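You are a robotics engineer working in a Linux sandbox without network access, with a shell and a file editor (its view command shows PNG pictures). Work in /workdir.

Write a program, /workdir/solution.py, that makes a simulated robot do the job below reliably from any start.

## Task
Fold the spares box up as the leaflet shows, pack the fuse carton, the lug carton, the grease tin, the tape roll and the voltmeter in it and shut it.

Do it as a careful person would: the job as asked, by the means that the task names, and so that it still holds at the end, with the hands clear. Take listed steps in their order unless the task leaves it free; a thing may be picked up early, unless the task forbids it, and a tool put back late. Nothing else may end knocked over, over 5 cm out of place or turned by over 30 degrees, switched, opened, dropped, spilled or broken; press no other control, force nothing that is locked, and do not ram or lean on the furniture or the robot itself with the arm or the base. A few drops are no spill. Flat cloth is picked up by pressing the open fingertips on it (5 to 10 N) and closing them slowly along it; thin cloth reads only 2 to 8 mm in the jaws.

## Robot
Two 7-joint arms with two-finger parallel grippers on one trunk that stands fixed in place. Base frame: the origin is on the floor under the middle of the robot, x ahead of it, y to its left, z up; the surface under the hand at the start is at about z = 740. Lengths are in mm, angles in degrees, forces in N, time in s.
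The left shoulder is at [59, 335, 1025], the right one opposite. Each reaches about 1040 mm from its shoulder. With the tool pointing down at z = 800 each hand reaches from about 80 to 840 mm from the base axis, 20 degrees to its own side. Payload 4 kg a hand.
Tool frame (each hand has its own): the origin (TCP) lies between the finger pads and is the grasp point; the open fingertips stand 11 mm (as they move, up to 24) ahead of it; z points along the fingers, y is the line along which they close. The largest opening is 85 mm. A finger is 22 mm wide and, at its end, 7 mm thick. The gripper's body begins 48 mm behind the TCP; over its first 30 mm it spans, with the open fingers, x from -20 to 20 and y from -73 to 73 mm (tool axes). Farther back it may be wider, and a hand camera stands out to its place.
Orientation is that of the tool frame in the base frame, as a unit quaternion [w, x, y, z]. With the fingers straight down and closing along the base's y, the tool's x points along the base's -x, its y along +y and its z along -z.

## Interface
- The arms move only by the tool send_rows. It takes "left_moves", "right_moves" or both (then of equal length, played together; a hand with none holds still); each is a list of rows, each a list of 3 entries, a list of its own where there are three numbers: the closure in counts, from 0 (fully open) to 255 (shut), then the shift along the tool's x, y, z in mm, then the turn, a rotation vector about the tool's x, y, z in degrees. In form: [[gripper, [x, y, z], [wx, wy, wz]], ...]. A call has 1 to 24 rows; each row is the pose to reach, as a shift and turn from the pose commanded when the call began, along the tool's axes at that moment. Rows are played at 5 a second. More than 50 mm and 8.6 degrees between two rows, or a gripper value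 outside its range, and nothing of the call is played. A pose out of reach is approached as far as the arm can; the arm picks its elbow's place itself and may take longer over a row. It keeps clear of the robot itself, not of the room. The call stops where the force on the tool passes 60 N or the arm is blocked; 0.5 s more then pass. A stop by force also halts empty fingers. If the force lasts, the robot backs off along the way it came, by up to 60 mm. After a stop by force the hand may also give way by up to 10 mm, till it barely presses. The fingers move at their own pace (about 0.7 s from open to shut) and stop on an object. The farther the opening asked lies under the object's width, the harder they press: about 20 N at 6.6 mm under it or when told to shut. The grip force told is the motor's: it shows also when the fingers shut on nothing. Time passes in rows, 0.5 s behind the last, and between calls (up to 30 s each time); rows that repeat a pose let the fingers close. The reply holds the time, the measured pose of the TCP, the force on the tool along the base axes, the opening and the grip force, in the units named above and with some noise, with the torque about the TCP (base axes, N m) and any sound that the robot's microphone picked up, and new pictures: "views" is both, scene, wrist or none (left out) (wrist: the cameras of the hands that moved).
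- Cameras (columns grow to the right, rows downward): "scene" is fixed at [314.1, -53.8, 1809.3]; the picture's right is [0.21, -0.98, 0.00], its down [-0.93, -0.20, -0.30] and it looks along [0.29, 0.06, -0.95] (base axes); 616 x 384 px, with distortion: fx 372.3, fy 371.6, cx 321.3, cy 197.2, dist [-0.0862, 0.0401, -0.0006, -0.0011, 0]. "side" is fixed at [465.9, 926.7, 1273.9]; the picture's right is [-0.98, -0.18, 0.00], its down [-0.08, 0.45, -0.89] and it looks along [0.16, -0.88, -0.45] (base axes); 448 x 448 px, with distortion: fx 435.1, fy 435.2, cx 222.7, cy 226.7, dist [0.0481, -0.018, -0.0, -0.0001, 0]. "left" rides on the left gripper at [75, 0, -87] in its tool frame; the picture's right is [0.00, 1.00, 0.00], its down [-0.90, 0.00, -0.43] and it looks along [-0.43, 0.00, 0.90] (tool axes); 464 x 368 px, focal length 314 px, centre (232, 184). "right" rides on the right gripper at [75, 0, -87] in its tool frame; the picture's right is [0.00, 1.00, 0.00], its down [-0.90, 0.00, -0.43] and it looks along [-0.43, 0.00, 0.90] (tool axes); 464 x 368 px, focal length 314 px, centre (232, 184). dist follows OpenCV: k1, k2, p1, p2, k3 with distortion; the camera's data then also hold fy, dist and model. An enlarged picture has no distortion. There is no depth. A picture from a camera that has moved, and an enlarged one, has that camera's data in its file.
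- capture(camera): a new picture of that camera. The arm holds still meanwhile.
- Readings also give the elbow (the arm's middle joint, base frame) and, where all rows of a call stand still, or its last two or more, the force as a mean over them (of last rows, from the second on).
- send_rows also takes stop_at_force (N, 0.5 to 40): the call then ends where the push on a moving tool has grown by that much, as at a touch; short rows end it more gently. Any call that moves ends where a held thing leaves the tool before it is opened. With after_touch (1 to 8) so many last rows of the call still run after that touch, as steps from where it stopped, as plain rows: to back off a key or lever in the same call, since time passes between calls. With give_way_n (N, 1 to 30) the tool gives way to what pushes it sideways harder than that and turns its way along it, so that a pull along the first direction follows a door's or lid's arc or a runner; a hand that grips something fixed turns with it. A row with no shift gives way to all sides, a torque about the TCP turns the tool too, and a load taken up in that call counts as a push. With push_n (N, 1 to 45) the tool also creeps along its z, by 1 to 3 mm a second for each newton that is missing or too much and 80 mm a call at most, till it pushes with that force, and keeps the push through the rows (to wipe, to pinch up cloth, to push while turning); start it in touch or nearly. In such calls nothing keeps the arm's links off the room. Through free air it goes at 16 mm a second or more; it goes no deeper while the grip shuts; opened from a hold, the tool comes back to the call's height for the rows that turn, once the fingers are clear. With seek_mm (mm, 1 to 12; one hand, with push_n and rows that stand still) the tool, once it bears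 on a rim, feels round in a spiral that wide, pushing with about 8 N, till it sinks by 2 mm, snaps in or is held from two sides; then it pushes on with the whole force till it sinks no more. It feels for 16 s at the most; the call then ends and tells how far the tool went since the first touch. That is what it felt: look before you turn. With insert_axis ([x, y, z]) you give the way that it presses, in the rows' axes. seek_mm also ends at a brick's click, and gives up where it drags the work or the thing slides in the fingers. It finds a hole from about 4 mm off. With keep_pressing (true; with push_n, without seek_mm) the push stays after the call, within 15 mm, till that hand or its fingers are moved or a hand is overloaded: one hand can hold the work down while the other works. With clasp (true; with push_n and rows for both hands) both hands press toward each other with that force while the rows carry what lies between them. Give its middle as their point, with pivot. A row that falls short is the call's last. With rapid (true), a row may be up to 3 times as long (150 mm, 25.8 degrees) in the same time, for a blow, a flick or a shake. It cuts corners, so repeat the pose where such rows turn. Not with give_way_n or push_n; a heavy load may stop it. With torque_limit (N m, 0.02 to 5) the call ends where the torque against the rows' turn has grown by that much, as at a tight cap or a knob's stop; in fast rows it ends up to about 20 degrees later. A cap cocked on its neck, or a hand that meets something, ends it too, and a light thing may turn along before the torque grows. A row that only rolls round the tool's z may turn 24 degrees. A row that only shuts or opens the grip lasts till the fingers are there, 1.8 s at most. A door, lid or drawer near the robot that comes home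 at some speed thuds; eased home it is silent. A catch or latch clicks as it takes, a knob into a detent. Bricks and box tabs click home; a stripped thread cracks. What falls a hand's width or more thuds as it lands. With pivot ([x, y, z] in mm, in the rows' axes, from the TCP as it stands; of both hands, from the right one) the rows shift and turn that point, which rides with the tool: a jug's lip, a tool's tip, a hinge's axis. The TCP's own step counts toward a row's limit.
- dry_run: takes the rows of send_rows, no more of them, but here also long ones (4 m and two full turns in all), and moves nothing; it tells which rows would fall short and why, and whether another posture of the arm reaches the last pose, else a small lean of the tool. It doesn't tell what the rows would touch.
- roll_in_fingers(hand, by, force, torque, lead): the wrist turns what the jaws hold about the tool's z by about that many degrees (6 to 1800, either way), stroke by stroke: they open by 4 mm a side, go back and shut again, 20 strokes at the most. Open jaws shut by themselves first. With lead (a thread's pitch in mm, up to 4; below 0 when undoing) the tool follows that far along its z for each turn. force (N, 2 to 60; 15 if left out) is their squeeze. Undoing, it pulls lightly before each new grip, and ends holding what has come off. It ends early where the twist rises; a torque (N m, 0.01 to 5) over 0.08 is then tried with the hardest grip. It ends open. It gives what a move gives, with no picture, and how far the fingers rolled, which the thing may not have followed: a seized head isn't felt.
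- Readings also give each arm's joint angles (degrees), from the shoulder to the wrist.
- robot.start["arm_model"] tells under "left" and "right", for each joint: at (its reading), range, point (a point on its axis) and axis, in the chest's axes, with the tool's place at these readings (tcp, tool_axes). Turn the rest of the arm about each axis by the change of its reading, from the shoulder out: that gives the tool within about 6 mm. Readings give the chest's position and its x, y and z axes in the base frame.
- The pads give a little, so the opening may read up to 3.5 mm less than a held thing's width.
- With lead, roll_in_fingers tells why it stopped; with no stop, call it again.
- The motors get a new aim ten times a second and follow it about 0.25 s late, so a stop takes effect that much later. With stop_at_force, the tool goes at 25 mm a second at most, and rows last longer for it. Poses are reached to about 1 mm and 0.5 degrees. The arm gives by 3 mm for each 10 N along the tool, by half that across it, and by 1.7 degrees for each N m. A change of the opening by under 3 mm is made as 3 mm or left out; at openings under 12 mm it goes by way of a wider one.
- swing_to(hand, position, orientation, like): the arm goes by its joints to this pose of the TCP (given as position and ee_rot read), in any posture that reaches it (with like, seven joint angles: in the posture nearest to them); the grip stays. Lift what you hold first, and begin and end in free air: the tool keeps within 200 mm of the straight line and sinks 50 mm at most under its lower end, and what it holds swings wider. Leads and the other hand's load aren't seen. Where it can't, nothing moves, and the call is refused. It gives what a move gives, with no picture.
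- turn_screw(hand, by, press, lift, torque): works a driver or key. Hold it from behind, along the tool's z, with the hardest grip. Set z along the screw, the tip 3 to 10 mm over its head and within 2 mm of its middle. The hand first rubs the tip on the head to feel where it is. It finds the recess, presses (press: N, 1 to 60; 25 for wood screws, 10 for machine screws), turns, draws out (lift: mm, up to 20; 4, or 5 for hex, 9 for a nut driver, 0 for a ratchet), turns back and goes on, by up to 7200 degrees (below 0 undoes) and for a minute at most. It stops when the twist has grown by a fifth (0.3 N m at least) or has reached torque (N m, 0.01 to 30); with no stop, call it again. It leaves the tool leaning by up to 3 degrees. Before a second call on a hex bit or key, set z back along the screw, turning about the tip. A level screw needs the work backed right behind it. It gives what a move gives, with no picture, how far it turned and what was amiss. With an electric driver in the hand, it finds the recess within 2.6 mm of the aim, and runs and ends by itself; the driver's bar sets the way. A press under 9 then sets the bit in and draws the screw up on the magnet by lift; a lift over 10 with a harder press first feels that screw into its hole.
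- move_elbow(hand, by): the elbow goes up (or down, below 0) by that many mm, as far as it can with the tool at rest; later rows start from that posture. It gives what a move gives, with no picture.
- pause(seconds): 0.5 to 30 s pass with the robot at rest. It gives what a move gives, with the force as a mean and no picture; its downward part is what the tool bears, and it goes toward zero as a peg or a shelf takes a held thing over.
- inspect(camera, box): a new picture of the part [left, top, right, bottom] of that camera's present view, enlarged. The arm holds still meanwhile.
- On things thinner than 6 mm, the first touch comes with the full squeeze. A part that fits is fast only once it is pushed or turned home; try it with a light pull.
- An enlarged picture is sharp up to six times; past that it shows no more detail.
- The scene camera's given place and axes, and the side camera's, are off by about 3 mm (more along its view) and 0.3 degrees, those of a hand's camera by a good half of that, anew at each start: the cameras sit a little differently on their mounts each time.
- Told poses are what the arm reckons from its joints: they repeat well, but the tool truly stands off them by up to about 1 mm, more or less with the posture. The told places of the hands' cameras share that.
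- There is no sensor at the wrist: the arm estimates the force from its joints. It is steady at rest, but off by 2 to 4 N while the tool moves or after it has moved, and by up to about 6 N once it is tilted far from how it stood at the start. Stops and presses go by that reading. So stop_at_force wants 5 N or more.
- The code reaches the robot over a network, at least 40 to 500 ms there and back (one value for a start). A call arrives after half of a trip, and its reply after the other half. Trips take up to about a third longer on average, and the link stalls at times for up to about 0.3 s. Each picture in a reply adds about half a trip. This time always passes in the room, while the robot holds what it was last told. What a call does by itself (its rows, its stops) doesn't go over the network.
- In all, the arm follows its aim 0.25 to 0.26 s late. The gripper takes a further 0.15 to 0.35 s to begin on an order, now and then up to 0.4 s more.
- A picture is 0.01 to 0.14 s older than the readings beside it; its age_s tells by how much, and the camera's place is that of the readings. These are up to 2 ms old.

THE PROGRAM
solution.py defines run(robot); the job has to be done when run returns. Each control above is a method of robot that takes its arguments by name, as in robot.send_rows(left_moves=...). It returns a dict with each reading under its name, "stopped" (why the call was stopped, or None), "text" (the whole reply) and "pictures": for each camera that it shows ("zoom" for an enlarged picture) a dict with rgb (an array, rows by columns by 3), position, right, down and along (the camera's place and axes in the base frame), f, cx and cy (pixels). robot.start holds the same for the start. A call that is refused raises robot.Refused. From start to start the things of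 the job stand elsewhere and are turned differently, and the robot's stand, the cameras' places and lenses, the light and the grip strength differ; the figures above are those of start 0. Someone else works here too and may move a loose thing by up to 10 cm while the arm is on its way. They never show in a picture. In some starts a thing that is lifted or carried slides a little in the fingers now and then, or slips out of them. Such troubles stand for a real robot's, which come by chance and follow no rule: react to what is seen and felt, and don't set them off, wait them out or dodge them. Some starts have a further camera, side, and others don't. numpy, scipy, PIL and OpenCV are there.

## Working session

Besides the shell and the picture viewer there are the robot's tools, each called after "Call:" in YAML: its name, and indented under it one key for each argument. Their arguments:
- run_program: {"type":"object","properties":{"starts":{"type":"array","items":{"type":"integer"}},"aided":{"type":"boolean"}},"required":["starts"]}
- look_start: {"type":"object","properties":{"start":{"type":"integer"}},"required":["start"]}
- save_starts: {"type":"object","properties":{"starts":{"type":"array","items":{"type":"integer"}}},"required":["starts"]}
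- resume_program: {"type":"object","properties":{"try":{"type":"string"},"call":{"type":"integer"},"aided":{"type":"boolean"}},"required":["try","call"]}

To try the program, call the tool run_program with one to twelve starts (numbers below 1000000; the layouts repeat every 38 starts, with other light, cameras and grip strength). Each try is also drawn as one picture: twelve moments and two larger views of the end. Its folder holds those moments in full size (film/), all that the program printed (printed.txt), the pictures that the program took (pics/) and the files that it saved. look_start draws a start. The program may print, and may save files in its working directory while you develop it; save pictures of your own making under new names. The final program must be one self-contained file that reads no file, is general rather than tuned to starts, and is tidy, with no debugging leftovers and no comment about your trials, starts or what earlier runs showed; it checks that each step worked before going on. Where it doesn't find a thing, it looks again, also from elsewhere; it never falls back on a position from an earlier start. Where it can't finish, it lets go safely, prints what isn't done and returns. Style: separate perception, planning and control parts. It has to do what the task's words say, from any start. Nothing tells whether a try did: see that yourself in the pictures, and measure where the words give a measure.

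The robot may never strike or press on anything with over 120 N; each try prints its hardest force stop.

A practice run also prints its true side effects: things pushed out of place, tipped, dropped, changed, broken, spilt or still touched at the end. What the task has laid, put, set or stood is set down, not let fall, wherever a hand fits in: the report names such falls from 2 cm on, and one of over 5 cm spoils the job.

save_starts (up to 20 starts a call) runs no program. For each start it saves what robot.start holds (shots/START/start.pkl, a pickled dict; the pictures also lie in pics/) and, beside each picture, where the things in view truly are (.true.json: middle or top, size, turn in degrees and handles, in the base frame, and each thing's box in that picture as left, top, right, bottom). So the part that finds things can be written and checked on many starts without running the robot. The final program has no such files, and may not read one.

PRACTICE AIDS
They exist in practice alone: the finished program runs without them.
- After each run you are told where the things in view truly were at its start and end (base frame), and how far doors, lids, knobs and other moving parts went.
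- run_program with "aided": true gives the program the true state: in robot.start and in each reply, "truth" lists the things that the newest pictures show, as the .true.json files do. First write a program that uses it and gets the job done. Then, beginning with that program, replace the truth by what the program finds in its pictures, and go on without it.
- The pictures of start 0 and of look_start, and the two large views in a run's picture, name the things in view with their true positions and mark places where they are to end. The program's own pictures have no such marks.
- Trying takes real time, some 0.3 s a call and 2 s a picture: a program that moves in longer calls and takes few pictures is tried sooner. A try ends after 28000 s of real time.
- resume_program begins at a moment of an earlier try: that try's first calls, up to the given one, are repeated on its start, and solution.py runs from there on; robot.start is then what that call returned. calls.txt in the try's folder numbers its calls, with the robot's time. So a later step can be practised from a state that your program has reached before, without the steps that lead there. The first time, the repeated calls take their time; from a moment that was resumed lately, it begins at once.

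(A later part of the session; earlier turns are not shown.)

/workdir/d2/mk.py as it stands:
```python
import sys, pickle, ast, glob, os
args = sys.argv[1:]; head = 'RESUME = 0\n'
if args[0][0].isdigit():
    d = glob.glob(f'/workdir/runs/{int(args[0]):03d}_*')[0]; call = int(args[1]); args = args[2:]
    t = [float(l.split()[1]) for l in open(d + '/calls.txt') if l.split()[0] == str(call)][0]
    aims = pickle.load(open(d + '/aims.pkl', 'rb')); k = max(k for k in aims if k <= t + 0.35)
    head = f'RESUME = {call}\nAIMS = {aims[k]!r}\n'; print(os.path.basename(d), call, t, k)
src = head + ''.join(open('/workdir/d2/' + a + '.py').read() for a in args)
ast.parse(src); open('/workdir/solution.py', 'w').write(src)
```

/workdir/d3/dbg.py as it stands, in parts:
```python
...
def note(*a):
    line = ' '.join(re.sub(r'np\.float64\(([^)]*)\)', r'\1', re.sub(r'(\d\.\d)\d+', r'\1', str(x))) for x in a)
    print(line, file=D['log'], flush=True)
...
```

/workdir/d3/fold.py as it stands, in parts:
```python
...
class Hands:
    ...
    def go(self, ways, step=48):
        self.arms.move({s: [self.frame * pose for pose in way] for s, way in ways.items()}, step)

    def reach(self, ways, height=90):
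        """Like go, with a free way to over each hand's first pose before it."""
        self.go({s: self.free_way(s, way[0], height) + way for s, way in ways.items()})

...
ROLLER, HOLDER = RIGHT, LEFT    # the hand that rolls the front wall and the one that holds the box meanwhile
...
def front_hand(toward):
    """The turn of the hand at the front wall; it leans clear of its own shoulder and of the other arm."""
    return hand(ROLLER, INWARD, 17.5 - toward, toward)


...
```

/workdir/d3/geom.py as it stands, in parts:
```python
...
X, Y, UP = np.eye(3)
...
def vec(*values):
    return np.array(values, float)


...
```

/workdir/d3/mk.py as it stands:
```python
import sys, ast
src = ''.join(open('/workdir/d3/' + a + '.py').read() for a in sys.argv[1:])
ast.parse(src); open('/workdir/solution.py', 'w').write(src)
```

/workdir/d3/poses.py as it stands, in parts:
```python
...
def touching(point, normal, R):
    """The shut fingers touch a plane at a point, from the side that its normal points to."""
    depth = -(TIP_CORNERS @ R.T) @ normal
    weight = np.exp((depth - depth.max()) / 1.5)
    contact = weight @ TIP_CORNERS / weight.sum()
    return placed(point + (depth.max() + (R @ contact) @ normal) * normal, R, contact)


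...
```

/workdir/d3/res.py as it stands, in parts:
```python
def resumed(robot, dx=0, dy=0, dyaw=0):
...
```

```bash
cd /workdir; ls runs | tail -14; grep -n -A22 "> squeeze_front_wall" runs/046_start52/log.txt | cut -c1-330 | head -60; for d in runs/046_start*; do echo $d; grep -A7 "> squeeze_front_wall" $d/log.txt | cut -c1-260; done | head -120
```

```text
044_start38
045_start48
046_start52
046_start53
046_start54
046_start55
046_start56
046_start58
046_start59
046_start60
046_start63
046_start64
046_start65
046_start66
74:> squeeze_front_wall
75-#72 183s send_ L(-101,33,8) F(-2,1,17) op3 j-10,1,76,-29 R(-65,-55,8) F(1,3,2) op42 j-35,27,24,34 lfe=90 ls=90 lbe=88 iw=43 fw=88 wt=92 rfe=89 B499,-63,741/-90/0 
76-#73 187s send_ L(-102,31,8) F(-1,1,-1) op3 j-10,1,76,-28 R(-63,-65,12) F(2,0,0) op23 j-34,28,21,33 lfe=90 ls=90 lbe=88 iw=67 fw=89 wt=93 rfe=90 B497,-63,742/-91/0 stopped in row 15 (right hand): the held thing left the tool; the commanded pose is now the measured one
77-#74 190s send_ L(-102,31,7) F(-2,-1,16) op3 j-10,1,76,-28 R(-63,-69,12) F(2,3,2) op16 j-34,28,22,32 lfe=90 ls=90 lbe=88 iw=94 fw=89 wt=75 rfe=90 B497,-63,741/-91/0 
78-#75 191s send_ L(-101,46,10) F(-0,2,-1) op40 j-10,1,75,-28 R(-64,-57,11) F(1,-1,-0) op46 j-35,27,22,33 lfe=89 lbe=87 ls=88 iw=62 fw=84 wt=68 rfe=89 B484,-62,742/-89/0 
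79-  = 16.3
80-> press_tabs
81-#76 195s send_ L(-118,65,14) F(7,-5,5) op42 j-11,0,76,-28 R(-61,-50,63) F(-6,6,-7) op48 j-43,23,30,41 lfe=89 lbe=61 iw=94 wt=34 fw=77 ls=89 llw=2 bw=6 rfe=89 B488,-96,774/-78/15 
82-#77 197s send_ L(-80,64,110) F(1,1,-2) j-37,20,89,-6 R(28,-92,181) F(1,-2,-1) j-65,12,51,70 lbe=81 ls=81 iw=52 wt=42 llw=2 lfe=87 rfe=87 rbe=86 B565,-56,747/-31/3 stopped in row 5 (right hand): the held thing left the tool; the commanded pose is now the measured one
83-#78 201s send_ L(-57,77,190) F(-0,-1,-0) j-72,24,50,53 R(45,-96,190) F(-1,-1,0) j-66,11,54,73 iw=52 lbe=81 wt=42 rfe=87 fw=50 ls=81 rs=84 llw=2 B565,-56,747/-31/3 
84-look11 #80 201s/395 look_at_box B(567,-57,328)e(2,-1,-1) True q68 fw=46/50 wt=39/42 iw=57/52 ls=78/81 rs=85/84 clicks=0 [0.8]
85-#81 206s send_ L(-99,33,9) F(-1,0,-1) op50 j-4,-20,48,-68 R(-61,-119,95) F(2,-1,0) j-54,52,25,77 lbe=81 ls=81 iw=52 wt=42 lfe=87 bw=2 fw=50 llw=2 rfe=87 B565,-55,745/-31/2 
86-#82 208s send_ L(-101,34,10) F(-0,-0,-2) op3 j-4,-20,48,-68 R(-64,-118,95) F(2,-1,0) j-54,52,25,77 lbe=81 ls=90 iw=52 wt=42 lfe=87 bw=4 fw=50 llw=2 rfe=87 B567,-57,744/-31/2 
87-#83 209s send_ L(-102,33,7) F(-6,1,18) op3 j-5,-20,47,-68 R(-63,-119,95) F(2,-1,0) j-54,52,25,77 ls=90 lbe=81 iw=52 wt=42 lfe=87 bw=7 fw=50 llw=2 rfe=87 B568,-58,741/-32/0 
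88:> squeeze_front_wall
89-#84 214s send_ L(-102,34,6) F(-4,1,17) op3 j-5,-20,47,-68 R(-65,-54,8) F(1,-4,2) op43 j-52,34,62,98 lfe=90 ls=90 lbe=81 iw=65 fw=89 wt=66 bw=7 rfe=92 llw=2 B569,-59,741/-32/0 
90-#85 220s send_ L(-102,33,6) F(-3,1,16) op3 j-5,-20,46,-68 R(-65,-71,10) F(1,-5,0) op9 j-52,35,61,98 lfe=90 ls=89 lbe=81 iw=109 fw=90 wt=71 bw=7 rfe=90 llw=2 B570,-59,741/-32/0 
91-#86 221s send_ L(-104,34,9) F(-1,1,-1) op40 j-4,-20,47,-68 R(-67,-69,10) F(-1,-1,0) op45 j-52,35,61,98 lfe=90 ls=89 lbe=81 iw=104 fw=90 wt=75 bw=3 rfe=90 llw=2 B570,-59,744/-31/2 
92-  = 9.2
93-> press_tabs
94-#87 225s send_ L(-105,33,10) F(-0,1,-1) op40 j-4,-20,47,-68 R(-16,-70,63) F(1,-1,1) j-54,32,71,105 wt=83 ls=89 lbe=81 iw=96 fw=89 lfe=90 rfe=90 bw=2 rs=89 B571,-59,744/-31/2  heard: click, click
95-#88 228s send_ L(-105,34,110) F(0,1,0) j-15,-9,59,-57 R(50,6,157) F(0,-3,1) j-35,10,118,125 ls=89 lbe=81 lfe=90 rs=89 wt=83 rbe=86 rfe=90 bw=2 iw=96 B571,-59,746/-31/2  right hand out of reach, approached as far as the arm can: row 4 (row 4: joint 6 at its end (1 is at the shoulder); short by 31.0 mm and 3.0 degrees)
96-> withdraw
97-#89 229s send_ L(-106,34,109) F(0,0,1) j-15,-9,58,-57 R(50,6,157) F(0,-3,1) j-35,10,118,125 ls=89 lbe=81 lfe=90 rs=89 wt=83 rbe=86 rfe=90 bw=2 iw=96 B571,-59,746/-31/2 
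98-#90 230s send_ L(-106,45,143) F(0,0,-2) j-15,-9,64,-57 R(52,5,159) F(1,-3,0) j-35,10,119,125 lbe=81 ls=89 rs=89 wt=83 rbe=86 rfe=90 iw=96 fw=89 lfe=90 B571,-59,746/-31/2  right hand out of reach, approached as far as the arm can: row 1 (row 1: joint 6 at its end (1 is at the shoulder); short by 33.0 mm and 0.0 degrees)
runs/046_start52
> squeeze_front_wall
#72 183s send_ L(-101,33,8) F(-2,1,17) op3 j-10,1,76,-29 R(-65,-55,8) F(1,3,2) op42 j-35,27,24,34 lfe=90 ls=90 lbe=88 iw=43 fw=88 wt=92 rfe=89 B499,-63,741/-90/0 
#73 187s send_ L(-102,31,8) F(-1,1,-1) op3 j-10,1,76,-28 R(-63,-65,12) F(2,0,0) op23 j-34,28,21,33 lfe=90 ls=90 lbe=88 iw=67 fw=89 wt=93 rfe=90 B497,-63,742/-91/0 stopped in row 15 (right hand): the held thing left the tool; the commanded pose is now the measu
#74 190s send_ L(-102,31,7) F(-2,-1,16) op3 j-10,1,76,-28 R(-63,-69,12) F(2,3,2) op16 j-34,28,22,32 lfe=90 ls=90 lbe=88 iw=94 fw=89 wt=75 rfe=90 B497,-63,741/-91/0 
#75 191s send_ L(-101,46,10) F(-0,2,-1) op40 j-10,1,75,-28 R(-64,-57,11) F(1,-1,-0) op46 j-35,27,22,33 lfe=89 lbe=87 ls=88 iw=62 fw=84 wt=68 rfe=89 B484,-62,742/-89/0 
  = 16.3
> press_tabs
#76 195s send_ L(-118,65,14) F(7,-5,5) op42 j-11,0,76,-28 R(-61,-50,63) F(-6,6,-7) op48 j-43,23,30,41 lfe=89 lbe=61 iw=94 wt=34 fw=77 ls=89 llw=2 bw=6 rfe=89 B488,-96,774/-78/15 
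--
> squeeze_front_wall
#84 214s send_ L(-102,34,6) F(-4,1,17) op3 j-5,-20,47,-68 R(-65,-54,8) F(1,-4,2) op43 j-52,34,62,98 lfe=90 ls=90 lbe=81 iw=65 fw=89 wt=66 bw=7 rfe=92 llw=2 B569,-59,741/-32/0 
#85 220s send_ L(-102,33,6) F(-3,1,16) op3 j-5,-20,46,-68 R(-65,-71,10) F(1,-5,0) op9 j-52,35,61,98 lfe=90 ls=89 lbe=81 iw=109 fw=90 wt=71 bw=7 rfe=90 llw=2 B570,-59,741/-32/0 
#86 221s send_ L(-104,34,9) F(-1,1,-1) op40 j-4,-20,47,-68 R(-67,-69,10) F(-1,-1,0) op45 j-52,35,61,98 lfe=90 ls=89 lbe=81 iw=104 fw=90 wt=75 bw=3 rfe=90 llw=2 B570,-59,744/-31/2 
  = 9.2
> press_tabs
#87 225s send_ L(-105,33,10) F(-0,1,-1) op40 j-4,-20,47,-68 R(-16,-70,63) F(1,-1,1) j-54,32,71,105 wt=83 ls=89 lbe=81 iw=96 fw=89 lfe=90 rfe=90 bw=2 rs=89 B571,-59,744/-31/2  heard: click, click
#88 228s send_ L(-105,34,110) F(0,1,0) j-15,-9,59,-57 R(50,6,157) F(0,-3,1) j-35,10,118,125 ls=89 lbe=81 lfe=90 rs=89 wt=83 rbe=86 rfe=90 bw=2 iw=96 B571,-59,746/-31/2  right hand out of reach, approached as far as the arm can: row 4 (row 4: joint 6 at its end
runs/046_start53
> squeeze_front_wall
#112 224s send_ L(-102,31,9) F(-2,-3,22) op3 j-9,-0,75,-28 R(-65,-56,8) F(0,3,0) op42 j-35,26,25,35 lfe=90 ls=90 lbe=88 iw=45 fw=88 wt=92 rfe=89 B503,-51,741/-89/0 
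#113 227s send_ L(-102,31,10) F(0,-0,2) op3 j-9,-0,75,-27 R(-64,-64,9) F(0,1,-1) op23 j-34,27,23,34 lfe=90 ls=91 lbe=88 iw=74 fw=88 wt=88 rfe=90 B501,-51,744/-90/1 stopped in row 12 (right hand): the held thing left the tool; the commanded pose is now the meas
#114 230s send_ L(-101,32,9) F(-2,-4,23) op3 j-9,-1,75,-27 R(-63,-70,11) F(-2,6,-2) op9 j-34,26,23,34 lfe=90 ls=91 lbe=88 iw=109 fw=90 wt=71 rfe=90 B500,-50,744/-90/2 
#115 231s send_ L(-105,33,10) F(1,-1,-1) op40 j-9,-0,75,-27 R(-65,-70,11) F(-1,2,-0) op45 j-35,26,24,34 lfe=90 ls=91 lbe=88 iw=105 fw=90 wt=73 rfe=90 B498,-52,742/-90/0 
  = 9.4
> press_tabs
#116 235s send_ L(-105,35,10) F(0,-0,-1) op40 j-9,-0,75,-27 R(-13,-67,63) F(0,1,-3) j-42,23,29,40 wt=82 lbe=88 ls=89 iw=97 fw=89 lfe=90 rfe=90 rs=89 B496,-52,742/-90/0  heard: click, click
runs/046_start54
> squeeze_front_wall
#87 181s send_ L(-101,32,9) F(-4,-2,21) op3 j-13,3,75,-30 R(-63,-56,8) F(2,1,2) op43 j-34,27,24,34 lfe=89 ls=90 lbe=88 iw=46 fw=87 wt=89 rfe=89 B499,-60,741/-90/0 
#88 184s send_ L(-101,33,10) F(-1,-1,-0) op3 j-13,3,76,-30 R(-63,-63,10) F(-2,-1,1) op24 j-34,27,22,33 lfe=90 ls=90 lbe=88 iw=76 fw=88 wt=85 rfe=90 B497,-60,742/-90/0 stopped in row 12 (right hand): the held thing left the tool; the commanded pose is now the m
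#89 187s send_ L(-101,32,9) F(-4,-5,23) op3 j-13,3,75,-29 R(-62,-71,11) F(-0,1,3) op9 j-34,27,22,33 lfe=90 ls=90 lbe=87 iw=110 fw=90 wt=70 rfe=90 B497,-60,741/-91/0 
#90 188s send_ L(-101,32,9) F(-0,1,0) op40 j-13,3,75,-29 R(-63,-71,10) F(-0,-1,1) op45 j-34,27,22,33 lfe=90 ls=90 lbe=87 iw=107 fw=90 wt=72 rfe=90 B496,-60,741/-90/0 
  = 9.2
> press_tabs
#91 192s send_ L(-102,34,9) F(-0,1,1) op40 j-13,3,75,-29 R(-11,-69,63) F(-0,-1,-0) j-42,23,28,40 wt=82 lbe=87 ls=89 iw=97 fw=89 lfe=90 rfe=90 rs=89 B494,-60,742/-90/0  heard: click, click
runs/046_start55
> squeeze_front_wall
#93 209s send_ L(-102,31,10) F(-4,-2,23) op3 j-12,2,74,-32 R(-64,-58,9) F(1,-2,5) op43 j-36,30,22,32 lfe=90 ls=90 lbe=88 iw=46 fw=88 wt=89 rfe=89 B481,-79,741/-90/0 
#94 214s send_ L(-101,33,10) F(-4,-3,23) op3 j-12,2,74,-32 R(-64,-72,12) F(1,1,2) op9 j-35,30,19,31 lfe=90 ls=91 lbe=88 iw=109 fw=90 wt=71 rfe=90 B479,-79,743/-90/1 
#95 216s send_ L(-102,32,10) F(-1,-1,0) op40 j-12,2,74,-32 R(-64,-71,11) F(1,0,2) op45 j-35,30,20,31 lfe=90 ls=91 lbe=88 iw=107 fw=90 wt=72 rfe=90 B478,-79,741/-90/0 
  = 9.1
> press_tabs
#96 220s send_ L(-102,33,10) F(-1,-1,1) op40 j-12,2,74,-32 R(-12,-70,64) F(0,0,0) j-44,26,26,38 wt=81 ls=89 lbe=88 iw=98 fw=89 lfe=90 rfe=90 rs=89 B477,-79,742/-90/0  heard: click, click
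#97 224s send_ L(-101,60,190) F(-0,-0,-1) j-70,22,45,52 R(98,60,190) F(0,-1,1) j-69,13,54,72 rbe=86 lbe=88 ls=89 rs=89 lfe=90 rfe=90 wt=81 B477,-79,742/-90/0 
runs/046_start56
> squeeze_front_wall
#94 246s send_ L(-101,32,7) F(-2,1,19) op3 j-10,1,75,-28 R(-64,-56,8) F(1,4,-0) op43 j-39,34,26,27 lfe=90 ls=90 lbe=88 iw=41 fw=88 wt=94 rfe=90 B499,-52,741/-90/0 
#95 251s send_ L(-101,34,7) F(-1,-0,18) op3 j-10,1,75,-28 R(-64,-70,11) F(-0,1,-1) op9 j-38,34,24,26 lfe=90 ls=91 lbe=88 iw=109 fw=90 wt=71 rfe=90 B495,-53,743/-90/1 
#96 253s send_ L(-102,34,10) F(1,1,1) op40 j-10,1,75,-28 R(-63,-69,11) F(-1,-0,-1) op45 j-38,34,24,26 lfe=90 ls=91 lbe=88 iw=102 fw=90 wt=76 rfe=90 B494,-52,742/-90/0 
  = 9.2
> press_tabs
#97 257s send_ L(-102,34,10) F(-0,1,-0) op40 j-10,1,75,-28 R(-12,-68,64) F(-0,0,-2) j-46,30,30,33 wt=89 lbe=88 ls=90 iw=90 fw=89 lfe=90 rfe=90 rs=89 B494,-52,742/-90/0  heard: click, click
#98 262s send_ L(-100,62,190) F(0,1,1) j-70,22,49,55 R(99,61,190) F(-1,1,-0) j-72,19,55,66 rbe=89 lbe=88 ls=90 rs=89 rfe=90 lfe=90 wt=89 B494,-52,742/-90/0 
runs/046_start58
> squeeze_front_wall
#91 189s send_ L(-101,32,10) F(-1,-3,22) op3 j-11,1,76,-28 R(-65,-56,9) F(-2,2,2) op43 j-38,34,24,27 lfe=89 ls=90 lbe=88 iw=47 fw=87 wt=88 rfe=89 B497,-61,741/-91/0 
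#92 191s send_ L(-101,32,10) F(2,-2,-0) op3 j-11,1,76,-28 R(-65,-61,7) F(-3,-0,-0) op30 j-37,34,23,26 lfe=90 ls=90 lbe=88 iw=70 fw=88 wt=84 rfe=89 B496,-61,742/-91/0 stopped in row 7 (right hand): the held thing left the tool; the commanded pose is now the mea
#93 193s send_ L(-101,33,10) F(2,-2,1) op3 j-11,1,76,-28 R(-65,-63,10) F(-1,1,0) op24 j-38,34,24,26 lfe=90 ls=90 lbe=87 iw=74 fw=88 wt=86 rfe=90 B495,-61,742/-91/0 stopped in row 6 (right hand): the held thing left the tool; the commanded pose is now the measu
#94 196s send_ L(-101,33,10) F(2,-5,22) op3 j-11,1,75,-28 R(-64,-70,11) F(-0,1,-1) op9 j-38,34,23,26 lfe=90 ls=90 lbe=87 iw=109 fw=90 wt=71 rfe=90 B495,-61,742/-91/0 
#95 197s send_ L(-102,33,9) F(3,-2,-2) op40 j-11,1,75,-28 R(-63,-69,11) F(-2,-1,-0) op45 j-38,33,24,26 lfe=90 ls=90 lbe=87 iw=106 fw=90 wt=72 rfe=90 B493,-60,741/-91/0 
  = 9.3
> press_tabs
runs/046_start59
> squeeze_front_wall
#127 255s send_ L(-101,32,8) F(-2,-0,17) op3 j-11,1,75,-28 R(-63,-56,8) F(-0,1,0) op43 j-34,26,24,34 lfe=89 ls=90 lbe=87 iw=48 fw=87 wt=87 rfe=89 B500,-49,741/-90/0 
#128 258s send_ L(-101,34,8) F(1,-0,-1) op3 j-10,1,75,-28 R(-63,-63,9) F(1,2,-2) op25 j-34,26,23,34 lfe=90 ls=90 lbe=87 iw=71 fw=88 wt=89 rfe=90 B497,-50,742/-90/0 stopped in row 11 (right hand): the held thing left the tool; the commanded pose is now the meas
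#129 260s send_ L(-101,34,8) F(1,0,-1) op3 j-11,1,76,-28 R(-62,-64,11) F(-1,2,-2) op22 j-34,26,23,33 lfe=90 ls=90 lbe=87 iw=74 fw=88 wt=88 rfe=90 B497,-50,742/-90/0 stopped in row 5 (right hand): the held thing left the tool; the commanded pose is now the meas
#130 263s send_ L(-101,32,7) F(-0,-2,18) op3 j-10,1,75,-28 R(-61,-71,12) F(1,1,3) op10 j-34,26,23,33 lfe=90 ls=90 lbe=87 iw=109 fw=90 wt=71 rfe=90 B497,-50,741/-91/0 
#131 265s send_ L(-103,31,9) F(1,1,-2) op40 j-10,1,74,-28 R(-61,-70,12) F(-0,2,-2) op46 j-34,26,23,33 lfe=90 ls=90 lbe=87 iw=106 fw=90 wt=73 rfe=90 B496,-50,741/-91/0 
  = 9.6
> press_tabs
runs/046_start60
> squeeze_front_wall
#73 181s send_ L(-102,31,11) F(-2,-0,19) op3 j1,-11,87,-33 R(-65,-57,9) F(-1,3,2) op43 j-41,34,22,39 lfe=89 ls=90 lbe=87 iw=47 fw=87 wt=88 rfe=89 B498,-172,741/-90/0 
#74 184s send_ L(-102,32,11) F(1,-0,-0) op3 j1,-11,87,-33 R(-64,-64,10) F(-1,2,-0) op23 j-41,35,21,39 lfe=90 ls=92 lbe=87 iw=87 fw=88 wt=77 rfe=90 B496,-172,745/-90/2 stopped in row 12 (right hand): the held thing left the tool; the commanded pose is now the m
#75 187s send_ L(-101,32,11) F(1,-2,-0) op3 j0,-11,87,-32 R(-63,-71,10) F(-1,1,-0) op9 j-41,34,21,39 lfe=90 ls=91 lbe=87 iw=110 fw=90 wt=71 rfe=90 B496,-172,744/-90/1 stopped in row 12 (right hand): the held thing left the tool; the commanded pose is now the m
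#76 188s send_ L(-101,32,10) F(-2,-4,21) op3 j0,-11,87,-32 R(-63,-71,10) F(-1,3,0) op9 j-41,34,21,38 lfe=90 ls=91 lbe=87 iw=110 fw=90 wt=71 rfe=90 B496,-172,744/-90/1 
#77 190s send_ L(-102,31,9) F(1,0,-1) op40 j1,-11,86,-33 R(-62,-70,11) F(-1,1,0) op45 j-41,34,21,39 lfe=90 ls=90 lbe=87 iw=107 fw=90 wt=72 rfe=90 B495,-171,741/-90/0 
  = 9.2
> press_tabs
runs/046_start63
> squeeze_front_wall
#104 213s send_ L(-101,32,10) F(-6,-3,26) op3 j-11,1,75,-28 R(-64,-55,8) F(0,3,4) op42 j-34,26,24,34 lfe=90 ls=90 lbe=88 iw=43 fw=88 wt=93 rfe=90 B500,-50,741/-90/0 
#105 216s send_ L(-101,32,11) F(-2,0,4) op3 j-11,1,76,-28 R(-64,-62,8) F(-0,1,-1) op29 j-34,27,23,33 lfe=90 ls=90 lbe=88 iw=78 fw=88 wt=77 rfe=89 B499,-50,743/-90/1 stopped in row 8 (right hand): the held thing left the tool; the commanded pose is now the meas
#106 220s send_ L(-100,33,10) F(-4,-6,26) op3 j-11,1,76,-28 R(-63,-71,11) F(1,2,0) op9 j-34,26,23,33 lfe=90 ls=90 lbe=88 iw=110 fw=90 wt=70 rfe=90 B499,-50,742/-90/0 
#107 221s send_ L(-103,34,9) F(-1,-0,2) op40 j-11,1,74,-28 R(-63,-70,10) F(2,-1,-0) op45 j-34,26,23,33 lfe=90 ls=90 lbe=88 iw=109 fw=90 wt=70 rfe=90 B497,-51,741/-90/0 
  = 9.2
> press_tabs
#108 225s send_ L(-103,34,9) F(-2,-1,1) op40 j-11,1,74,-28 R(-12,-69,63) F(1,1,-1) j-41,23,29,39 wt=70 ls=88 lbe=88 iw=108 fw=90 lfe=90 rfe=90 rs=88 B497,-51,741/-90/0 
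runs/046_start64
> squeeze_front_wall
#114 230s send_ L(-102,32,8) F(-2,-1,18) op3 j-13,3,75,-29 R(-64,-56,7) F(-1,3,3) op42 j-34,27,24,34 lfe=89 ls=90 lbe=87 iw=46 fw=87 wt=89 rfe=89 B498,-52,741/-90/0 
#115 236s send_ L(-101,32,7) F(2,-8,17) op3 j-13,3,75,-29 R(-63,-59,7) F(-1,14,-4) op44 j-34,27,23,32 lfe=89 ls=90 lbe=87 iw=79 fw=82 wt=56 rfe=89 B490,-53,742/-91/0 
#116 239s send_ L(-105,7,10) F(-0,-1,-2) op40 j-13,3,75,-29 R(-61,-87,7) F(1,1,1) op46 j-34,27,23,33 ls=84 lfe=87 fw=45 wt=46 iw=42 lbe=87 rfe=88 rs=84 B517,-54,742/-92/0 
  = 43.5
> press_tabs
#117 243s send_ L(-107,6,10) F(-0,-1,-0) op40 j-13,3,75,-29 R(-13,-92,64) F(0,1,0) j-42,23,29,39 ls=84 iw=43 wt=50 lbe=87 fw=41 lfe=87 rfe=88 rs=84 B517,-56,742/-92/0 
#118 247s send_ L(-106,34,190) F(-1,2,-4) j-69,20,49,57 R(93,41,191) F(-2,0,1) j-65,11,54,73 ls=84 rbe=86 rs=84 lbe=87 lfe=87 rfe=88 iw=42 wt=49 B517,-56,742/-92/0 
--
> squeeze_front_wall
#124 258s send_ L(-101,32,8) F(-4,-3,18) op3 j-23,13,81,-32 R(-63,-55,8) F(-0,-2,5) op43 j-37,30,27,32 lfe=90 ls=90 lbe=87 iw=62 fw=88 wt=71 rfe=90 B518,-57,741/-92/0 
#125 261s send_ L(-102,32,8) F(0,0,-1) op3 j-23,13,81,-32 R(-64,-64,10) F(-0,1,1) op25 j-37,30,26,30 lfe=90 ls=90 lbe=87 iw=84 fw=88 wt=75 rfe=89 B518,-58,742/-92/0 stopped in row 12 (right hand): the held thing left the tool; the commanded pose is now the mea
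#126 265s send_ L(-101,32,7) F(-2,-4,17) op3 j-23,12,81,-32 R(-63,-71,11) F(-1,4,3) op9 j-37,30,26,30 lfe=90 ls=90 lbe=87 iw=109 fw=90 wt=71 rfe=90 B518,-58,741/-92/0 
#127 266s send_ L(-102,32,10) F(1,-1,-1) op40 j-23,12,81,-32 R(-62,-71,10) F(0,-0,2) op45 j-37,30,25,30 lfe=90 ls=90 lbe=87 iw=106 fw=90 wt=73 rfe=90 B517,-57,741/-92/0 
  = 9.2
> press_tabs
#128 270s send_ L(-102,34,10) F(-0,-1,-0) op40 j-23,12,81,-32 R(-11,-69,63) F(0,-0,1) j-44,26,31,37 wt=83 lbe=87 ls=89 iw=96 fw=89 lfe=90 rfe=90 rs=89 B515,-57,742/-92/0  heard: click, click
runs/046_start65
> squeeze_front_wall
#113 218s send_ L(-101,33,10) F(-3,-2,24) op3 j-13,3,75,-30 R(-65,-55,8) F(-0,1,3) op42 j-39,35,26,28 lfe=89 ls=90 lbe=88 iw=47 fw=87 wt=89 rfe=89 B501,-51,741/-89/0 
#114 221s send_ L(-102,32,10) F(1,-0,2) op3 j-13,3,76,-29 R(-63,-64,9) F(-0,-1,1) op24 j-38,35,25,27 lfe=90 ls=90 lbe=88 iw=72 fw=88 wt=89 rfe=90 B500,-51,743/-90/1 stopped in row 11 (right hand): the held thing left the tool; the commanded pose is now the mea
#115 225s send_ L(-101,32,10) F(-2,-3,24) op3 j-13,3,75,-29 R(-64,-71,12) F(1,3,2) op9 j-39,34,25,27 lfe=90 ls=91 lbe=88 iw=109 fw=90 wt=71 rfe=90 B500,-51,744/-90/2 
#116 226s send_ L(-105,30,9) F(1,1,0) op40 j-13,3,75,-30 R(-64,-72,10) F(0,0,1) op45 j-39,34,25,26 lfe=90 ls=91 lbe=88 iw=106 fw=90 wt=73 rfe=90 B500,-52,741/-90/0 
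  = 9.2
> press_tabs
#117 230s send_ L(-105,30,10) F(1,2,0) op40 j-13,3,75,-30 R(-13,-72,63) F(-1,-1,-1) j-46,30,31,34 wt=87 ls=89 lbe=88 iw=92 fw=89 lfe=90 rfe=90 rs=89 B500,-52,742/-90/0  heard: click, click
runs/046_start66
> squeeze_front_wall
#92 194s send_ L(-102,32,9) F(-3,-3,22) op3 j-11,0,75,-31 R(-65,-56,9) F(-1,2,1) op42 j-36,30,23,33 lfe=89 ls=90 lbe=87 iw=48 fw=87 wt=88 rfe=89 B490,-82,741/-90/0 
```

```bash
cd /workdir; grep -n "heard" runs/046_start*/log.txt | sed 's/send_.*heard/ heard/' | cut -c1-120; sed -n '/> squeeze_front_wall/,/> fold_wing/p' runs/046_start63/log.txt | cut -c1-260
```

```text
runs/046_start52/log.txt:94:#87 225s  heard: click, click
runs/046_start53/log.txt:125:#116 235s  heard: click, click
runs/046_start54/log.txt:98:#91 192s  heard: click, click
runs/046_start55/log.txt:103:#96 220s  heard: click, click
runs/046_start56/log.txt:104:#97 257s  heard: click, click
runs/046_start58/log.txt:103:#96 201s  heard: click, click
runs/046_start59/log.txt:143:#132 269s  heard: click, click
runs/046_start60/log.txt:83:#78 193s  heard: click, click
runs/046_start64/log.txt:139:#128 270s  heard: click, click
runs/046_start65/log.txt:126:#117 230s  heard: click, click
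runs/046_start66/log.txt:103:#96 206s  heard: click, click
> squeeze_front_wall
#104 213s send_ L(-101,32,10) F(-6,-3,26) op3 j-11,1,75,-28 R(-64,-55,8) F(0,3,4) op42 j-34,26,24,34 lfe=90 ls=90 lbe=88 iw=43 fw=88 wt=93 rfe=90 B500,-50,741/-90/0 
#105 216s send_ L(-101,32,11) F(-2,0,4) op3 j-11,1,76,-28 R(-64,-62,8) F(-0,1,-1) op29 j-34,27,23,33 lfe=90 ls=90 lbe=88 iw=78 fw=88 wt=77 rfe=89 B499,-50,743/-90/1 stopped in row 8 (right hand): the held thing left the tool; the commanded pose is now the meas
#106 220s send_ L(-100,33,10) F(-4,-6,26) op3 j-11,1,76,-28 R(-63,-71,11) F(1,2,0) op9 j-34,26,23,33 lfe=90 ls=90 lbe=88 iw=110 fw=90 wt=70 rfe=90 B499,-50,742/-90/0 
#107 221s send_ L(-103,34,9) F(-1,-0,2) op40 j-11,1,74,-28 R(-63,-70,10) F(2,-1,-0) op45 j-34,26,23,33 lfe=90 ls=90 lbe=88 iw=109 fw=90 wt=70 rfe=90 B497,-51,741/-90/0 
  = 9.2
> press_tabs
#108 225s send_ L(-103,34,9) F(-2,-1,1) op40 j-11,1,74,-28 R(-12,-69,63) F(1,1,-1) j-41,23,29,39 wt=70 ls=88 lbe=88 iw=108 fw=90 lfe=90 rfe=90 rs=88 B497,-51,741/-90/0 
#109 229s send_ L(-103,61,189) F(-1,-1,3) j-75,28,50,51 R(99,61,190) F(-0,0,-0) j-65,10,54,72 rbe=86 lbe=88 ls=88 rs=88 rfe=90 lfe=90 wt=70 B497,-51,741/-90/0 
look19 #111 229s/473 look_at_box B(496,-52,270)e(-2,-1,-0) True q73 fw=90/90 wt=82/70 iw=97/108 ls=88/88 rs=90/88 clicks=0 [0.4]
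> fold_flap
#112 234s send_ L(-28,-72,11) F(-1,-1,2) op40 j-43,45,51,10 R(37,200,216) F(1,0,1) op80 j14,-39,84,-90 iw=108 fw=90 wt=70 lfe=90 ls=88 rfe=90 rs=88 lbe=88 B497,-51,741/-90/0 
#113 236s send_ L(-28,-72,11) F(-2,-1,2) op9 j-43,45,51,10 R(37,200,216) F(1,0,1) op80 j14,-39,84,-90 iw=109 fw=90 wt=71 lfe=90 ls=88 rfe=90 rs=88 lbe=88 B497,-51,742/-90/0 
#114 238s send_ L(-29,-61,12) F(0,0,1) op9 j-12,98,45,-68 R(37,219,216) F(1,1,-0) op80 j14,-39,84,-90 iw=109 fw=90 wt=71 lfe=90 rfe=90 ls=88 B478,-51,790/-90/40 
#115 242s send_ L(-28,-71,12) F(-2,-2,2) op9 j-41,43,50,12 R(41,25,196) F(1,1,-0) op30 j12,-39,61,-77 iw=109 fw=90 wt=71 lfe=90 lf=2 rfe=90 ls=88 l=13 B497,-51,743/-90/1 
#116 243s send_ L(-28,-72,12) F(-2,0,0) op9 j-41,42,50,13 R(42,49,196) F(1,1,1) op3 j11,-42,50,-70 iw=109 fw=90 wt=71 lfe=90 rfe=90 ls=88 l=11 B497,-51,742/-90/0 
#117 247s send_ L(-28,-72,11) F(-2,-2,2) op9 j-41,42,50,13 R(43,251,30) F(0,2,2) op3 j2,-56,33,-48 iw=109 fw=90 wt=71 lfe=90 lf=107 l=2 rfe=90 ls=88 B496,-51,742/-90/0 
#118 249s pause L(-28,-72,11) F(-2,-3,2) op9 j-41,42,50,13 R(43,251,30) F(1,3,3) op3 j2,-56,32,-48 iw=109 fw=90 wt=71 lfe=90 lf=107 l=2 rfe=90 ls=88 B496,-51,741/-90/0 
#119 251s send_ L(-29,-72,11) F(-2,-3,1) op9 j-41,42,50,13 R(43,245,78) F(1,2,1) op3 j15,-42,77,-85 iw=109 fw=90 wt=71 lfe=90 lf=69 l=2 rfe=90 ls=88 B497,-51,742/-90/0 
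#120 253s send_ L(-28,-71,12) F(-1,2,1) op40 j-40,43,50,12 R(43,246,77) F(-1,-0,-0) op70 j14,-42,76,-84 iw=107 fw=90 wt=71 lfe=90 lf=59 l=2 rfe=90 ls=88 B496,-50,741/-90/0 
#121 254s send_ L(-28,-71,81) F(-1,0,0) op40 j-44,37,58,17 R(93,227,159) F(1,-0,1) op70 j15,-41,83,-83 wt=71 iw=107 fw=90 lfe=90 ls=88 rfe=90 lf=59 rs=88 B496,-50,741/-90/0 
#122 259s send_ L(-98,129,190) F(-1,-1,1) j-68,22,58,60 R(103,131,189) F(-0,0,2) j-71,23,64,67 rbe=86 lbe=88 lf=59 l=2 ls=88 rs=88 bw=18 B496,-50,741/-90/0 
look20 #124 259s/536 look_at_box B(495,-51,270)e(-1,-1,-0) True q71 lf=58/59 bw=20/18 clicks=0 [0.3]
> fold_wing -1 20.5
```

```bash
cd /workdir; ls runs/046_start63; cat runs/046_start63/printed.txt | cut -c1-300 | tail -12; tail -12 runs/046_start63/log.txt | cut -c1-300; grep -c "" runs/046_start63/log.txt; grep -o "wt=[0-9]*" runs/046_start63/log.txt | uniq -c | tail; for d in runs/04[0-6]_start*; do echo $d $(grep -c "heard" $d/log.txt) $(grep -c "> press_tabs" $d/log.txt); done 2>/dev/null
```

```text
calls.txt
film
film.png
log.txt
look01.pkl
look02.pkl
look03.pkl
look04.pkl
look05.pkl
look06.pkl
look07.pkl
look08.pkl
look09.pkl
look10.pkl
look11.pkl
look12.pkl
look13.pkl
look14.pkl
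look15.pkl
look16.pkl
look17.pkl
look18.pkl
look19.pkl
look20.pkl
look21.pkl
look22.pkl
look23.pkl
look24.pkl
look25.pkl
look26.pkl
look27.pkl
look28.pkl
look29.pkl
look30.pkl
look31.pkl
look32.pkl
look33.pkl
look34.pkl
look35.pkl
look36.pkl
look37.pkl
look38.pkl
look39.pkl
look40.pkl
look41.pkl
look42.pkl
look43.pkl
look44.pkl
look45.pkl
look46.pkl
pics
printed.txt
solution.py
#105 216s send_ L(-101,32,11) F(-2,0,4) op3 j-11,1,76,-28 R(-64,-62,8) F(-0,1,-1) op29 j-34,27,23,33 lfe=90 ls=90 lbe=88 iw=78 fw=88 wt=77 rfe=89 B499,-50,743/-90/1 stopped in row 8 (right hand): the held thing left the tool; the commanded pose is now the measured one
The box is folded, packed and shut.
#229 414s send_ L(10,-137,119) F(-0,-1,-0) j13,54,39,-121 R(77,3,104) F(1,-0,3) j-71,22,38,74 rlw=89 rs=89 lf=58 l=57 rbe=90 wt=76 rfe=90 fw=90 iw=103 B497,-53,741/-88/0 
look45 #231 414s/858 look_at_box B(497,-53,272)e(-0,0,-0) True q15 bw=89/14 l=60/57 lf=56/58 clicks=0 [1.7]
> tuck_flap
#232 419s send_ L(-1,-59,92) F(-2,-0,3) op39 j-58,64,65,-10 R(76,3,104) F(1,-1,2) j-71,22,38,74 lf=59 rlw=89 wt=76 l=65 iw=103 fw=90 rs=88 lfe=90 rbe=90 B497,-54,741/-88/0 
#233 421s send_ L(-0,-59,93) F(-1,-0,3) op39 j-58,64,65,-10 R(78,73,124) F(0,-2,2) j-72,20,49,75 lf=59 wt=76 l=65 iw=103 fw=90 rlw=89 rbe=90 lfe=90 rfe=90 B497,-54,741/-88/0 
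#234 424s send_ L(-1,-59,93) F(-0,0,3) op39 j-58,64,65,-10 R(1,86,18) F(1,0,-1) j-30,0,38,-13 lf=59 bw=90 wt=76 rbe=90 l=65 iw=103 lbe=90 fw=90 lfe=90 B497,-54,741/-88/0 
#235 427s send_ L(0,-40,57) F(-3,-4,8) op39 j-48,81,60,-31 R(1,87,19) F(1,2,0) j-30,0,38,-14 bw=89 lf=111 wt=76 iw=102 fw=90 l=80 rbe=89 lbe=89 rfe=90 B498,-54,741/-88/0 
#236 430s send_ L(1,-55,35) F(-1,-1,6) op75 j-59,56,66,3 R(-1,91,18) F(0,0,0) j-30,0,38,-14 wt=77 bw=89 iw=102 lf=87 fw=90 l=93 rbe=90 rfe=90 lfe=90 B492,-54,741/-89/0 
#237 434s pause L(1,-55,35) F(-1,-1,5) op75 j-59,56,66,3 R(-1,91,18) F(0,0,0) j-30,0,38,-14 wt=77 bw=89 iw=102 lf=87 fw=90 l=93 rbe=90 rfe=90 lfe=90 B492,-54,741/-89/0 
#238 437s send_ L(-0,-86,224) F(-1,-2,-0) op75 j-70,44,86,8 R(158,94,218) F(1,-1,1) j-37,-2,69,-5 wt=77 iw=102 l=93 fw=90 lf=87 rbe=89 lfe=90 rfe=90 rlw=89 B492,-54,741/-89/0 
#239 440s send_ L(-102,62,224) F(-0,1,1) j-90,43,58,36 R(100,66,224) F(1,-0,1) j-83,28,64,58 rbe=89 lbe=89 llw=90 rlw=89 ls=89 rs=89 l=93 bw=88 lfe=90 B492,-54,741/-89/0 
look46 #241 440s/921 look_at_box B(491,-54,272)e(-1,0,1) True q70 bw=87/88 l=93/93 lf=85/87 clicks=0 [1.3]
257
      1 wt=77
      4 wt=70
      1 wt=82
      1 wt=70
      9 wt=71
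     46 wt=73
      8 wt=74
      2 wt=75
      5 wt=76
      3 wt=77
runs/040_start51 0 0
runs/041_start51 0 0
runs/042_start51 0 0
runs/043_start51 0 0
runs/044_start38 0 0
runs/045_start48 0 0
runs/046_start52 1 2
runs/046_start53 1 1
runs/046_start54 1 1
runs/046_start55 1 1
runs/046_start56 1 1
runs/046_start58 1 1
runs/046_start59 1 1
runs/046_start60 1 1
runs/046_start63 0 1
runs/046_start64 1 2
runs/046_start65 1 1
runs/046_start66 1 1
```

```bash
cd /workdir; for d in runs/0[23]*_start*; do if [ -f $d/log.txt ] && grep -q "> press_tabs" $d/log.txt; then echo $d $(grep -c "> press_tabs" $d/log.txt) $(grep -o "heard.*" $d/log.txt | tr '\n' ' '); grep -A1 "> press_tabs" $d/log.txt | grep -v "^>" | grep -v "^--" | sed 's/.*R(/R(/' | cut -c1-150; fi; done 2>/dev/null
```

```text
runs/032_start2 1 heard: click, click
R(-13,-67,64) F(-0,-0,-0) j-40,21,29,42 wt=85 lbe=88 ls=89 iw=94 fw=89 lfe=90 rfe=90 rs=89 B495,-54,742/-89/0  heard: click, click
runs/032_start24 1 heard: click, click
R(-12,-70,62) F(-1,0,-1) j-44,24,29,42 wt=83 ls=89 lbe=89 iw=96 fw=89 lfe=90 rfe=90 rs=89 B496,-81,742/-90/0  heard: click, click
runs/032_start3 1 heard: click, click
R(-11,-69,63) F(0,0,-1) j-47,31,30,32 wt=87 lbe=88 ls=89 iw=92 fw=89 lfe=90 rfe=90 rs=89 B485,-51,742/-90/0  heard: click, click
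runs/032_start33 1 heard: click, click
R(-13,-69,63) F(1,1,1) j-51,30,30,46 wt=89 ls=90 lbe=88 iw=90 fw=89 lfe=90 rfe=90 rs=89 B485,-164,742/-90/0  heard: click, click
runs/032_start7 1 heard: click, click
R(-11,-69,63) F(1,1,-1) j-53,32,32,46 wt=87 ls=89 lbe=88 iw=92 fw=89 lfe=90 rfe=90 rs=89 B498,-173,742/-90/0  heard: click, click
runs/034_start38 1 heard: click, click heard: thud, thud
R(-11,-68,63) F(0,-0,-2) j-43,23,29,42 wt=83 lbe=89 ls=89 iw=96 fw=89 lfe=90 rfe=90 rs=89 B495,-80,742/-90/0  heard: click, click
runs/034_start39 1 heard: click, click
R(-12,-70,63) F(2,1,-1) j-46,29,29,33 wt=86 ls=89 lbe=87 iw=93 fw=89 lfe=90 rfe=90 rs=89 B486,-51,742/-90/0  heard: click, click
runs/034_start43 1 heard: click, click
R(-11,-69,63) F(-0,2,-2) j-41,23,29,39 wt=84 ls=89 lbe=86 iw=95 fw=89 lfe=90 rfe=90 rs=89 B496,-51,742/-90/0  heard: click, click
runs/034_start44 1 heard: click, click
R(-13,-70,63) F(-0,0,0) j-45,29,30,33 wt=84 ls=89 lbe=87 iw=95 fw=89 lfe=90 rfe=90 rs=89 B496,-52,742/-90/0  heard: click, click
runs/034_start46 1 heard: click, click
R(-12,-69,63) F(0,-2,-1) j-42,24,29,40 wt=84 ls=90 lbe=88 iw=95 fw=89 lfe=90 rfe=90 rs=89 B497,-62,742/-90/0  heard: click, click
runs/034_start47 1 heard: click, click
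R(-11,-68,63) F(-0,2,-2) j-42,23,29,39 wt=83 lbe=86 ls=89 iw=96 fw=89 lfe=90 rfe=90 rs=89 B493,-51,742/-90/0  heard: click, click
runs/034_start48 1 heard: click, click heard: thud
R(-12,-71,63) F(0,-1,0) j-42,23,29,41 wt=84 ls=89 lbe=86 iw=94 fw=89 lfe=90 rfe=90 rs=89 B497,-62,742/-90/0  heard: click, click
runs/034_start49 1 heard: click, click
R(-12,-70,63) F(1,0,1) j-45,25,29,42 wt=83 ls=89 lbe=89 iw=96 fw=89 lfe=90 rfe=90 rs=89 B497,-92,742/-90/0  heard: click, click
runs/034_start50 1 heard: click, click
R(-12,-68,63) F(1,-0,-0) j-45,30,30,33 wt=82 ls=89 lbe=87 iw=97 fw=89 lfe=90 rfe=90 rs=89 B496,-44,742/-90/0  heard: click, click
runs/034_start57 1 heard: click, click
R(-12,-69,63) F(0,-0,-0) j-47,27,29,42 wt=83 lbe=88 ls=89 iw=96 fw=89 lfe=90 rfe=90 rs=89 B495,-111,742/-90/0  heard: click, click
runs/034_start61 1 heard: click, click heard: thud, thud, thud, thud
R(-12,-68,63) F(1,2,-0) j-46,25,29,44 wt=84 ls=89 lbe=87 iw=95 fw=89 lfe=90 rfe=90 rs=89 B496,-111,742/-90/0  heard: click, click
```

```bash
cd /workdir; python - <<'E'
import pickle
d=pickle.load(open('runs/046_start63/look19.pkl','rb'))
for k,t in d['truth'].items(): print(k, {a:b for a,b in t.items() if a not in('name',)})
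E
sed -n 100,112p runs/046_start63/calls.txt | cut -c1-200
```

```text
spares box {'centre': [497.0, -51.0, 741.0], 'size': [203.0, 148.0, 3.0], 'yaw': -90.0, 'tilt': 0, 'foot_top_z': [740.0, 743.0]}
fuse carton {'centre': [394.0, 241.0, 749.0], 'size': [66.0, 40.0, 18.0], 'yaw': -117.0, 'tilt': 0, 'foot_top_z': [740.0, 758.0]}
spares box inside {'top': [498.0, -51.0, 743.0], 'size': [176.0, 111.0], 'yaw': -90.0}
lug carton {'centre': [588.0, 285.0, 750.0], 'size': [70.0, 38.0, 20.0], 'yaw': 106.0, 'tilt': 0, 'foot_top_z': [740.0, 760.0]}
grease tin {'centre': [499.0, 292.0, 749.0], 'size': [48.0, 48.0, 19.0], 'yaw': 27.0, 'tilt': 0, 'foot_top_z': [740.0, 759.0]}
tape roll {'centre': [512.0, -320.0, 749.0], 'size': [52.0, 52.0, 19.0], 'yaw': -100.0, 'tilt': 0, 'foot_top_z': [740.0, 759.0]}
voltmeter {'centre': [424.0, -249.0, 750.0], 'size': [58.0, 36.0, 20.0], 'yaw': -92.0, 'tilt': 0, 'foot_top_z': [740.0, 760.0]}
spares box left front ear {'centre': [426.0, 23.0, 765.0], 'handles': [[426.0, 0.0, 756.0]], 'moves': 'turns', 'axis': [0.0, 0.03, 1.0], 'pivot': [426.0, 51.0, 765.0], 'now': 89.6, 'shut_open': [90.0, 0.0]}
spares box right back ear {'centre': [569.0, -129.0, 765.0], 'handles': [[570.0, -110.0, 761.0]], 'moves': 'turns', 'axis': [0.0, -0.03, 1.0], 'pivot': [567.0, -154.0, 765.0], 'now': 86.1, 'shut_open': [90.0, 0.0]}
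spares box left side {'centre': [497.0, 51.0, 764.0], 'moves': 'turns', 'axis': [1.0, -0.01, 0.0], 'pivot': [497.0, 50.0, 741.0], 'now': 88.3, 'shut_open': [90.0, 0.0]}
spares box right side {'centre': [496.0, -154.0, 764.0], 'moves': 'turns', 'axis': [-1.0, 0.01, 0.0], 'pivot': [496.0, -153.0, 741.0], 'now': 88.3, 'shut_open': [90.0, 0.0]}
spares box right lid wing {'centre': [687.0, -167.0, 742.0], 'handles': [[697.0, -179.0, 742.0]], 'moves': 'turns', 'axis': [-1.0, 0.01, 0.0], 'pivot': [684.0, -150.0, 742.0], 'now': 1.3, 'shut_open': [90.0, 0.0]}
spares box front wall {'centre': [422.0, -51.0, 764.0], 'moves': 'turns', 'axis': [0.01, 1.0, 0.0], 'pivot': [422.0, -51.0, 741.0], 'now': 89.7, 'shut_open': [90.0, 0.0]}
spares box wall top {'centre': [426.0, -51.0, 788.0], 'moves': 'turns', 'axis': [0.01, 1.0, 0.0], 'pivot': [422.0, -51.0, 787.0], 'now': 70.0, 'shut_open': [90.0, 0.0]}
spares box left back ear {'centre': [569.0, 25.0, 765.0], 'handles': [[569.0, 6.0, 756.0]], 'moves': 'turns', 'axis': [0.0, -0.03, -1.0], 'pivot': [568.0, 50.0, 765.0], 'now': 87.9, 'shut_open': [90.0, 0.0]}
spares box inner wall {'centre': [429.0, -51.0, 767.0], 'handles': [[430.0, -51.0, 753.0]], 'moves': 'turns', 'axis': [0.01, 1.0, 0.0], 'pivot': [429.0, -51.0, 789.0], 'now': 108.2, 'shut_open': [90.0, 0.0]}
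spares box right front ear {'centre': [425.0, -125.0, 765.0], 'handles': [[425.0, -102.0, 761.0]], 'moves': 'turns', 'axis': [0.0, 0.03, -1.0], 'pivot': [425.0, -153.0, 765.0], 'now': 89.6, 'shut_open': [90.0, 0.0]}
spares box back wall {'centre': [593.0, -52.0, 742.0], 'moves': 'turns', 'axis': [-0.01, -1.0, 0.0], 'pivot': [571.0, -52.0, 741.0], 'now': 0.0, 'shut_open': [90.0, 0.0]}
spares box lid {'centre': [686.0, -50.0, 742.0], 'moves': 'turns', 'axis': [0.0, -1.0, 0.0], 'pivot': [616.0, -50.0, 742.0], 'now': 0.0, 'shut_open': [90.0, 0.0]}
spares box lid flap {'centre': [783.0, -91.0, 741.0], 'handles': [[793.0, -95.0, 741.0]], 'moves': 'turns', 'axis': [-0.39, -0.92, 0.0], 'pivot': [766.0, -84.0, 741.0], 'now': 0.0, 'shut_open': [90.0, 0.0]}
spares box left lid wing {'centre': [690.0, 62.0, 742.0], 'handles': [[700.0, 74.0, 742.0]], 'moves': 'turns', 'axis': [1.0, -0.01, 0.0], 'pivot': [687.0, 45.0, 742.0], 'now': 1.3, 'shut_open': [90.0, 0.0]}
100 203.4 s send_rows
101 205.0 s send_rows
102 207.6 s pause
103 209.7 s send_rows
104 213.3 s send_rows
105 215.8 s send_rows
106 219.8 s send_rows
107 221.2 s send_rows
108 224.8 s send_rows
109 229.2 s send_rows
110 229.3 s capture
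111 229.4 s capture
112 234.4 s send_rows
```

```bash
cd /workdir; cat > d3/r1.py <<'E'

def run(robot):
    job = resumed(robot)
    h = job.hands
    h.reach({ROLLER: [touching(vec(0, -70, 56), UP, front_hand(0))]}, 75)
    for z in (52, 48, 45, 42, 39, 36, 33, 30, 60):
        note('z', z)
        h.go({ROLLER: [touching(vec(0, -70, z), UP, front_hand(0))] * 3})
    print(open('log.txt').read())
E
python d3/mk.py geom model see poses plan ctrl fold job dbg dbg2 res r1
```

```text
(no output)
```

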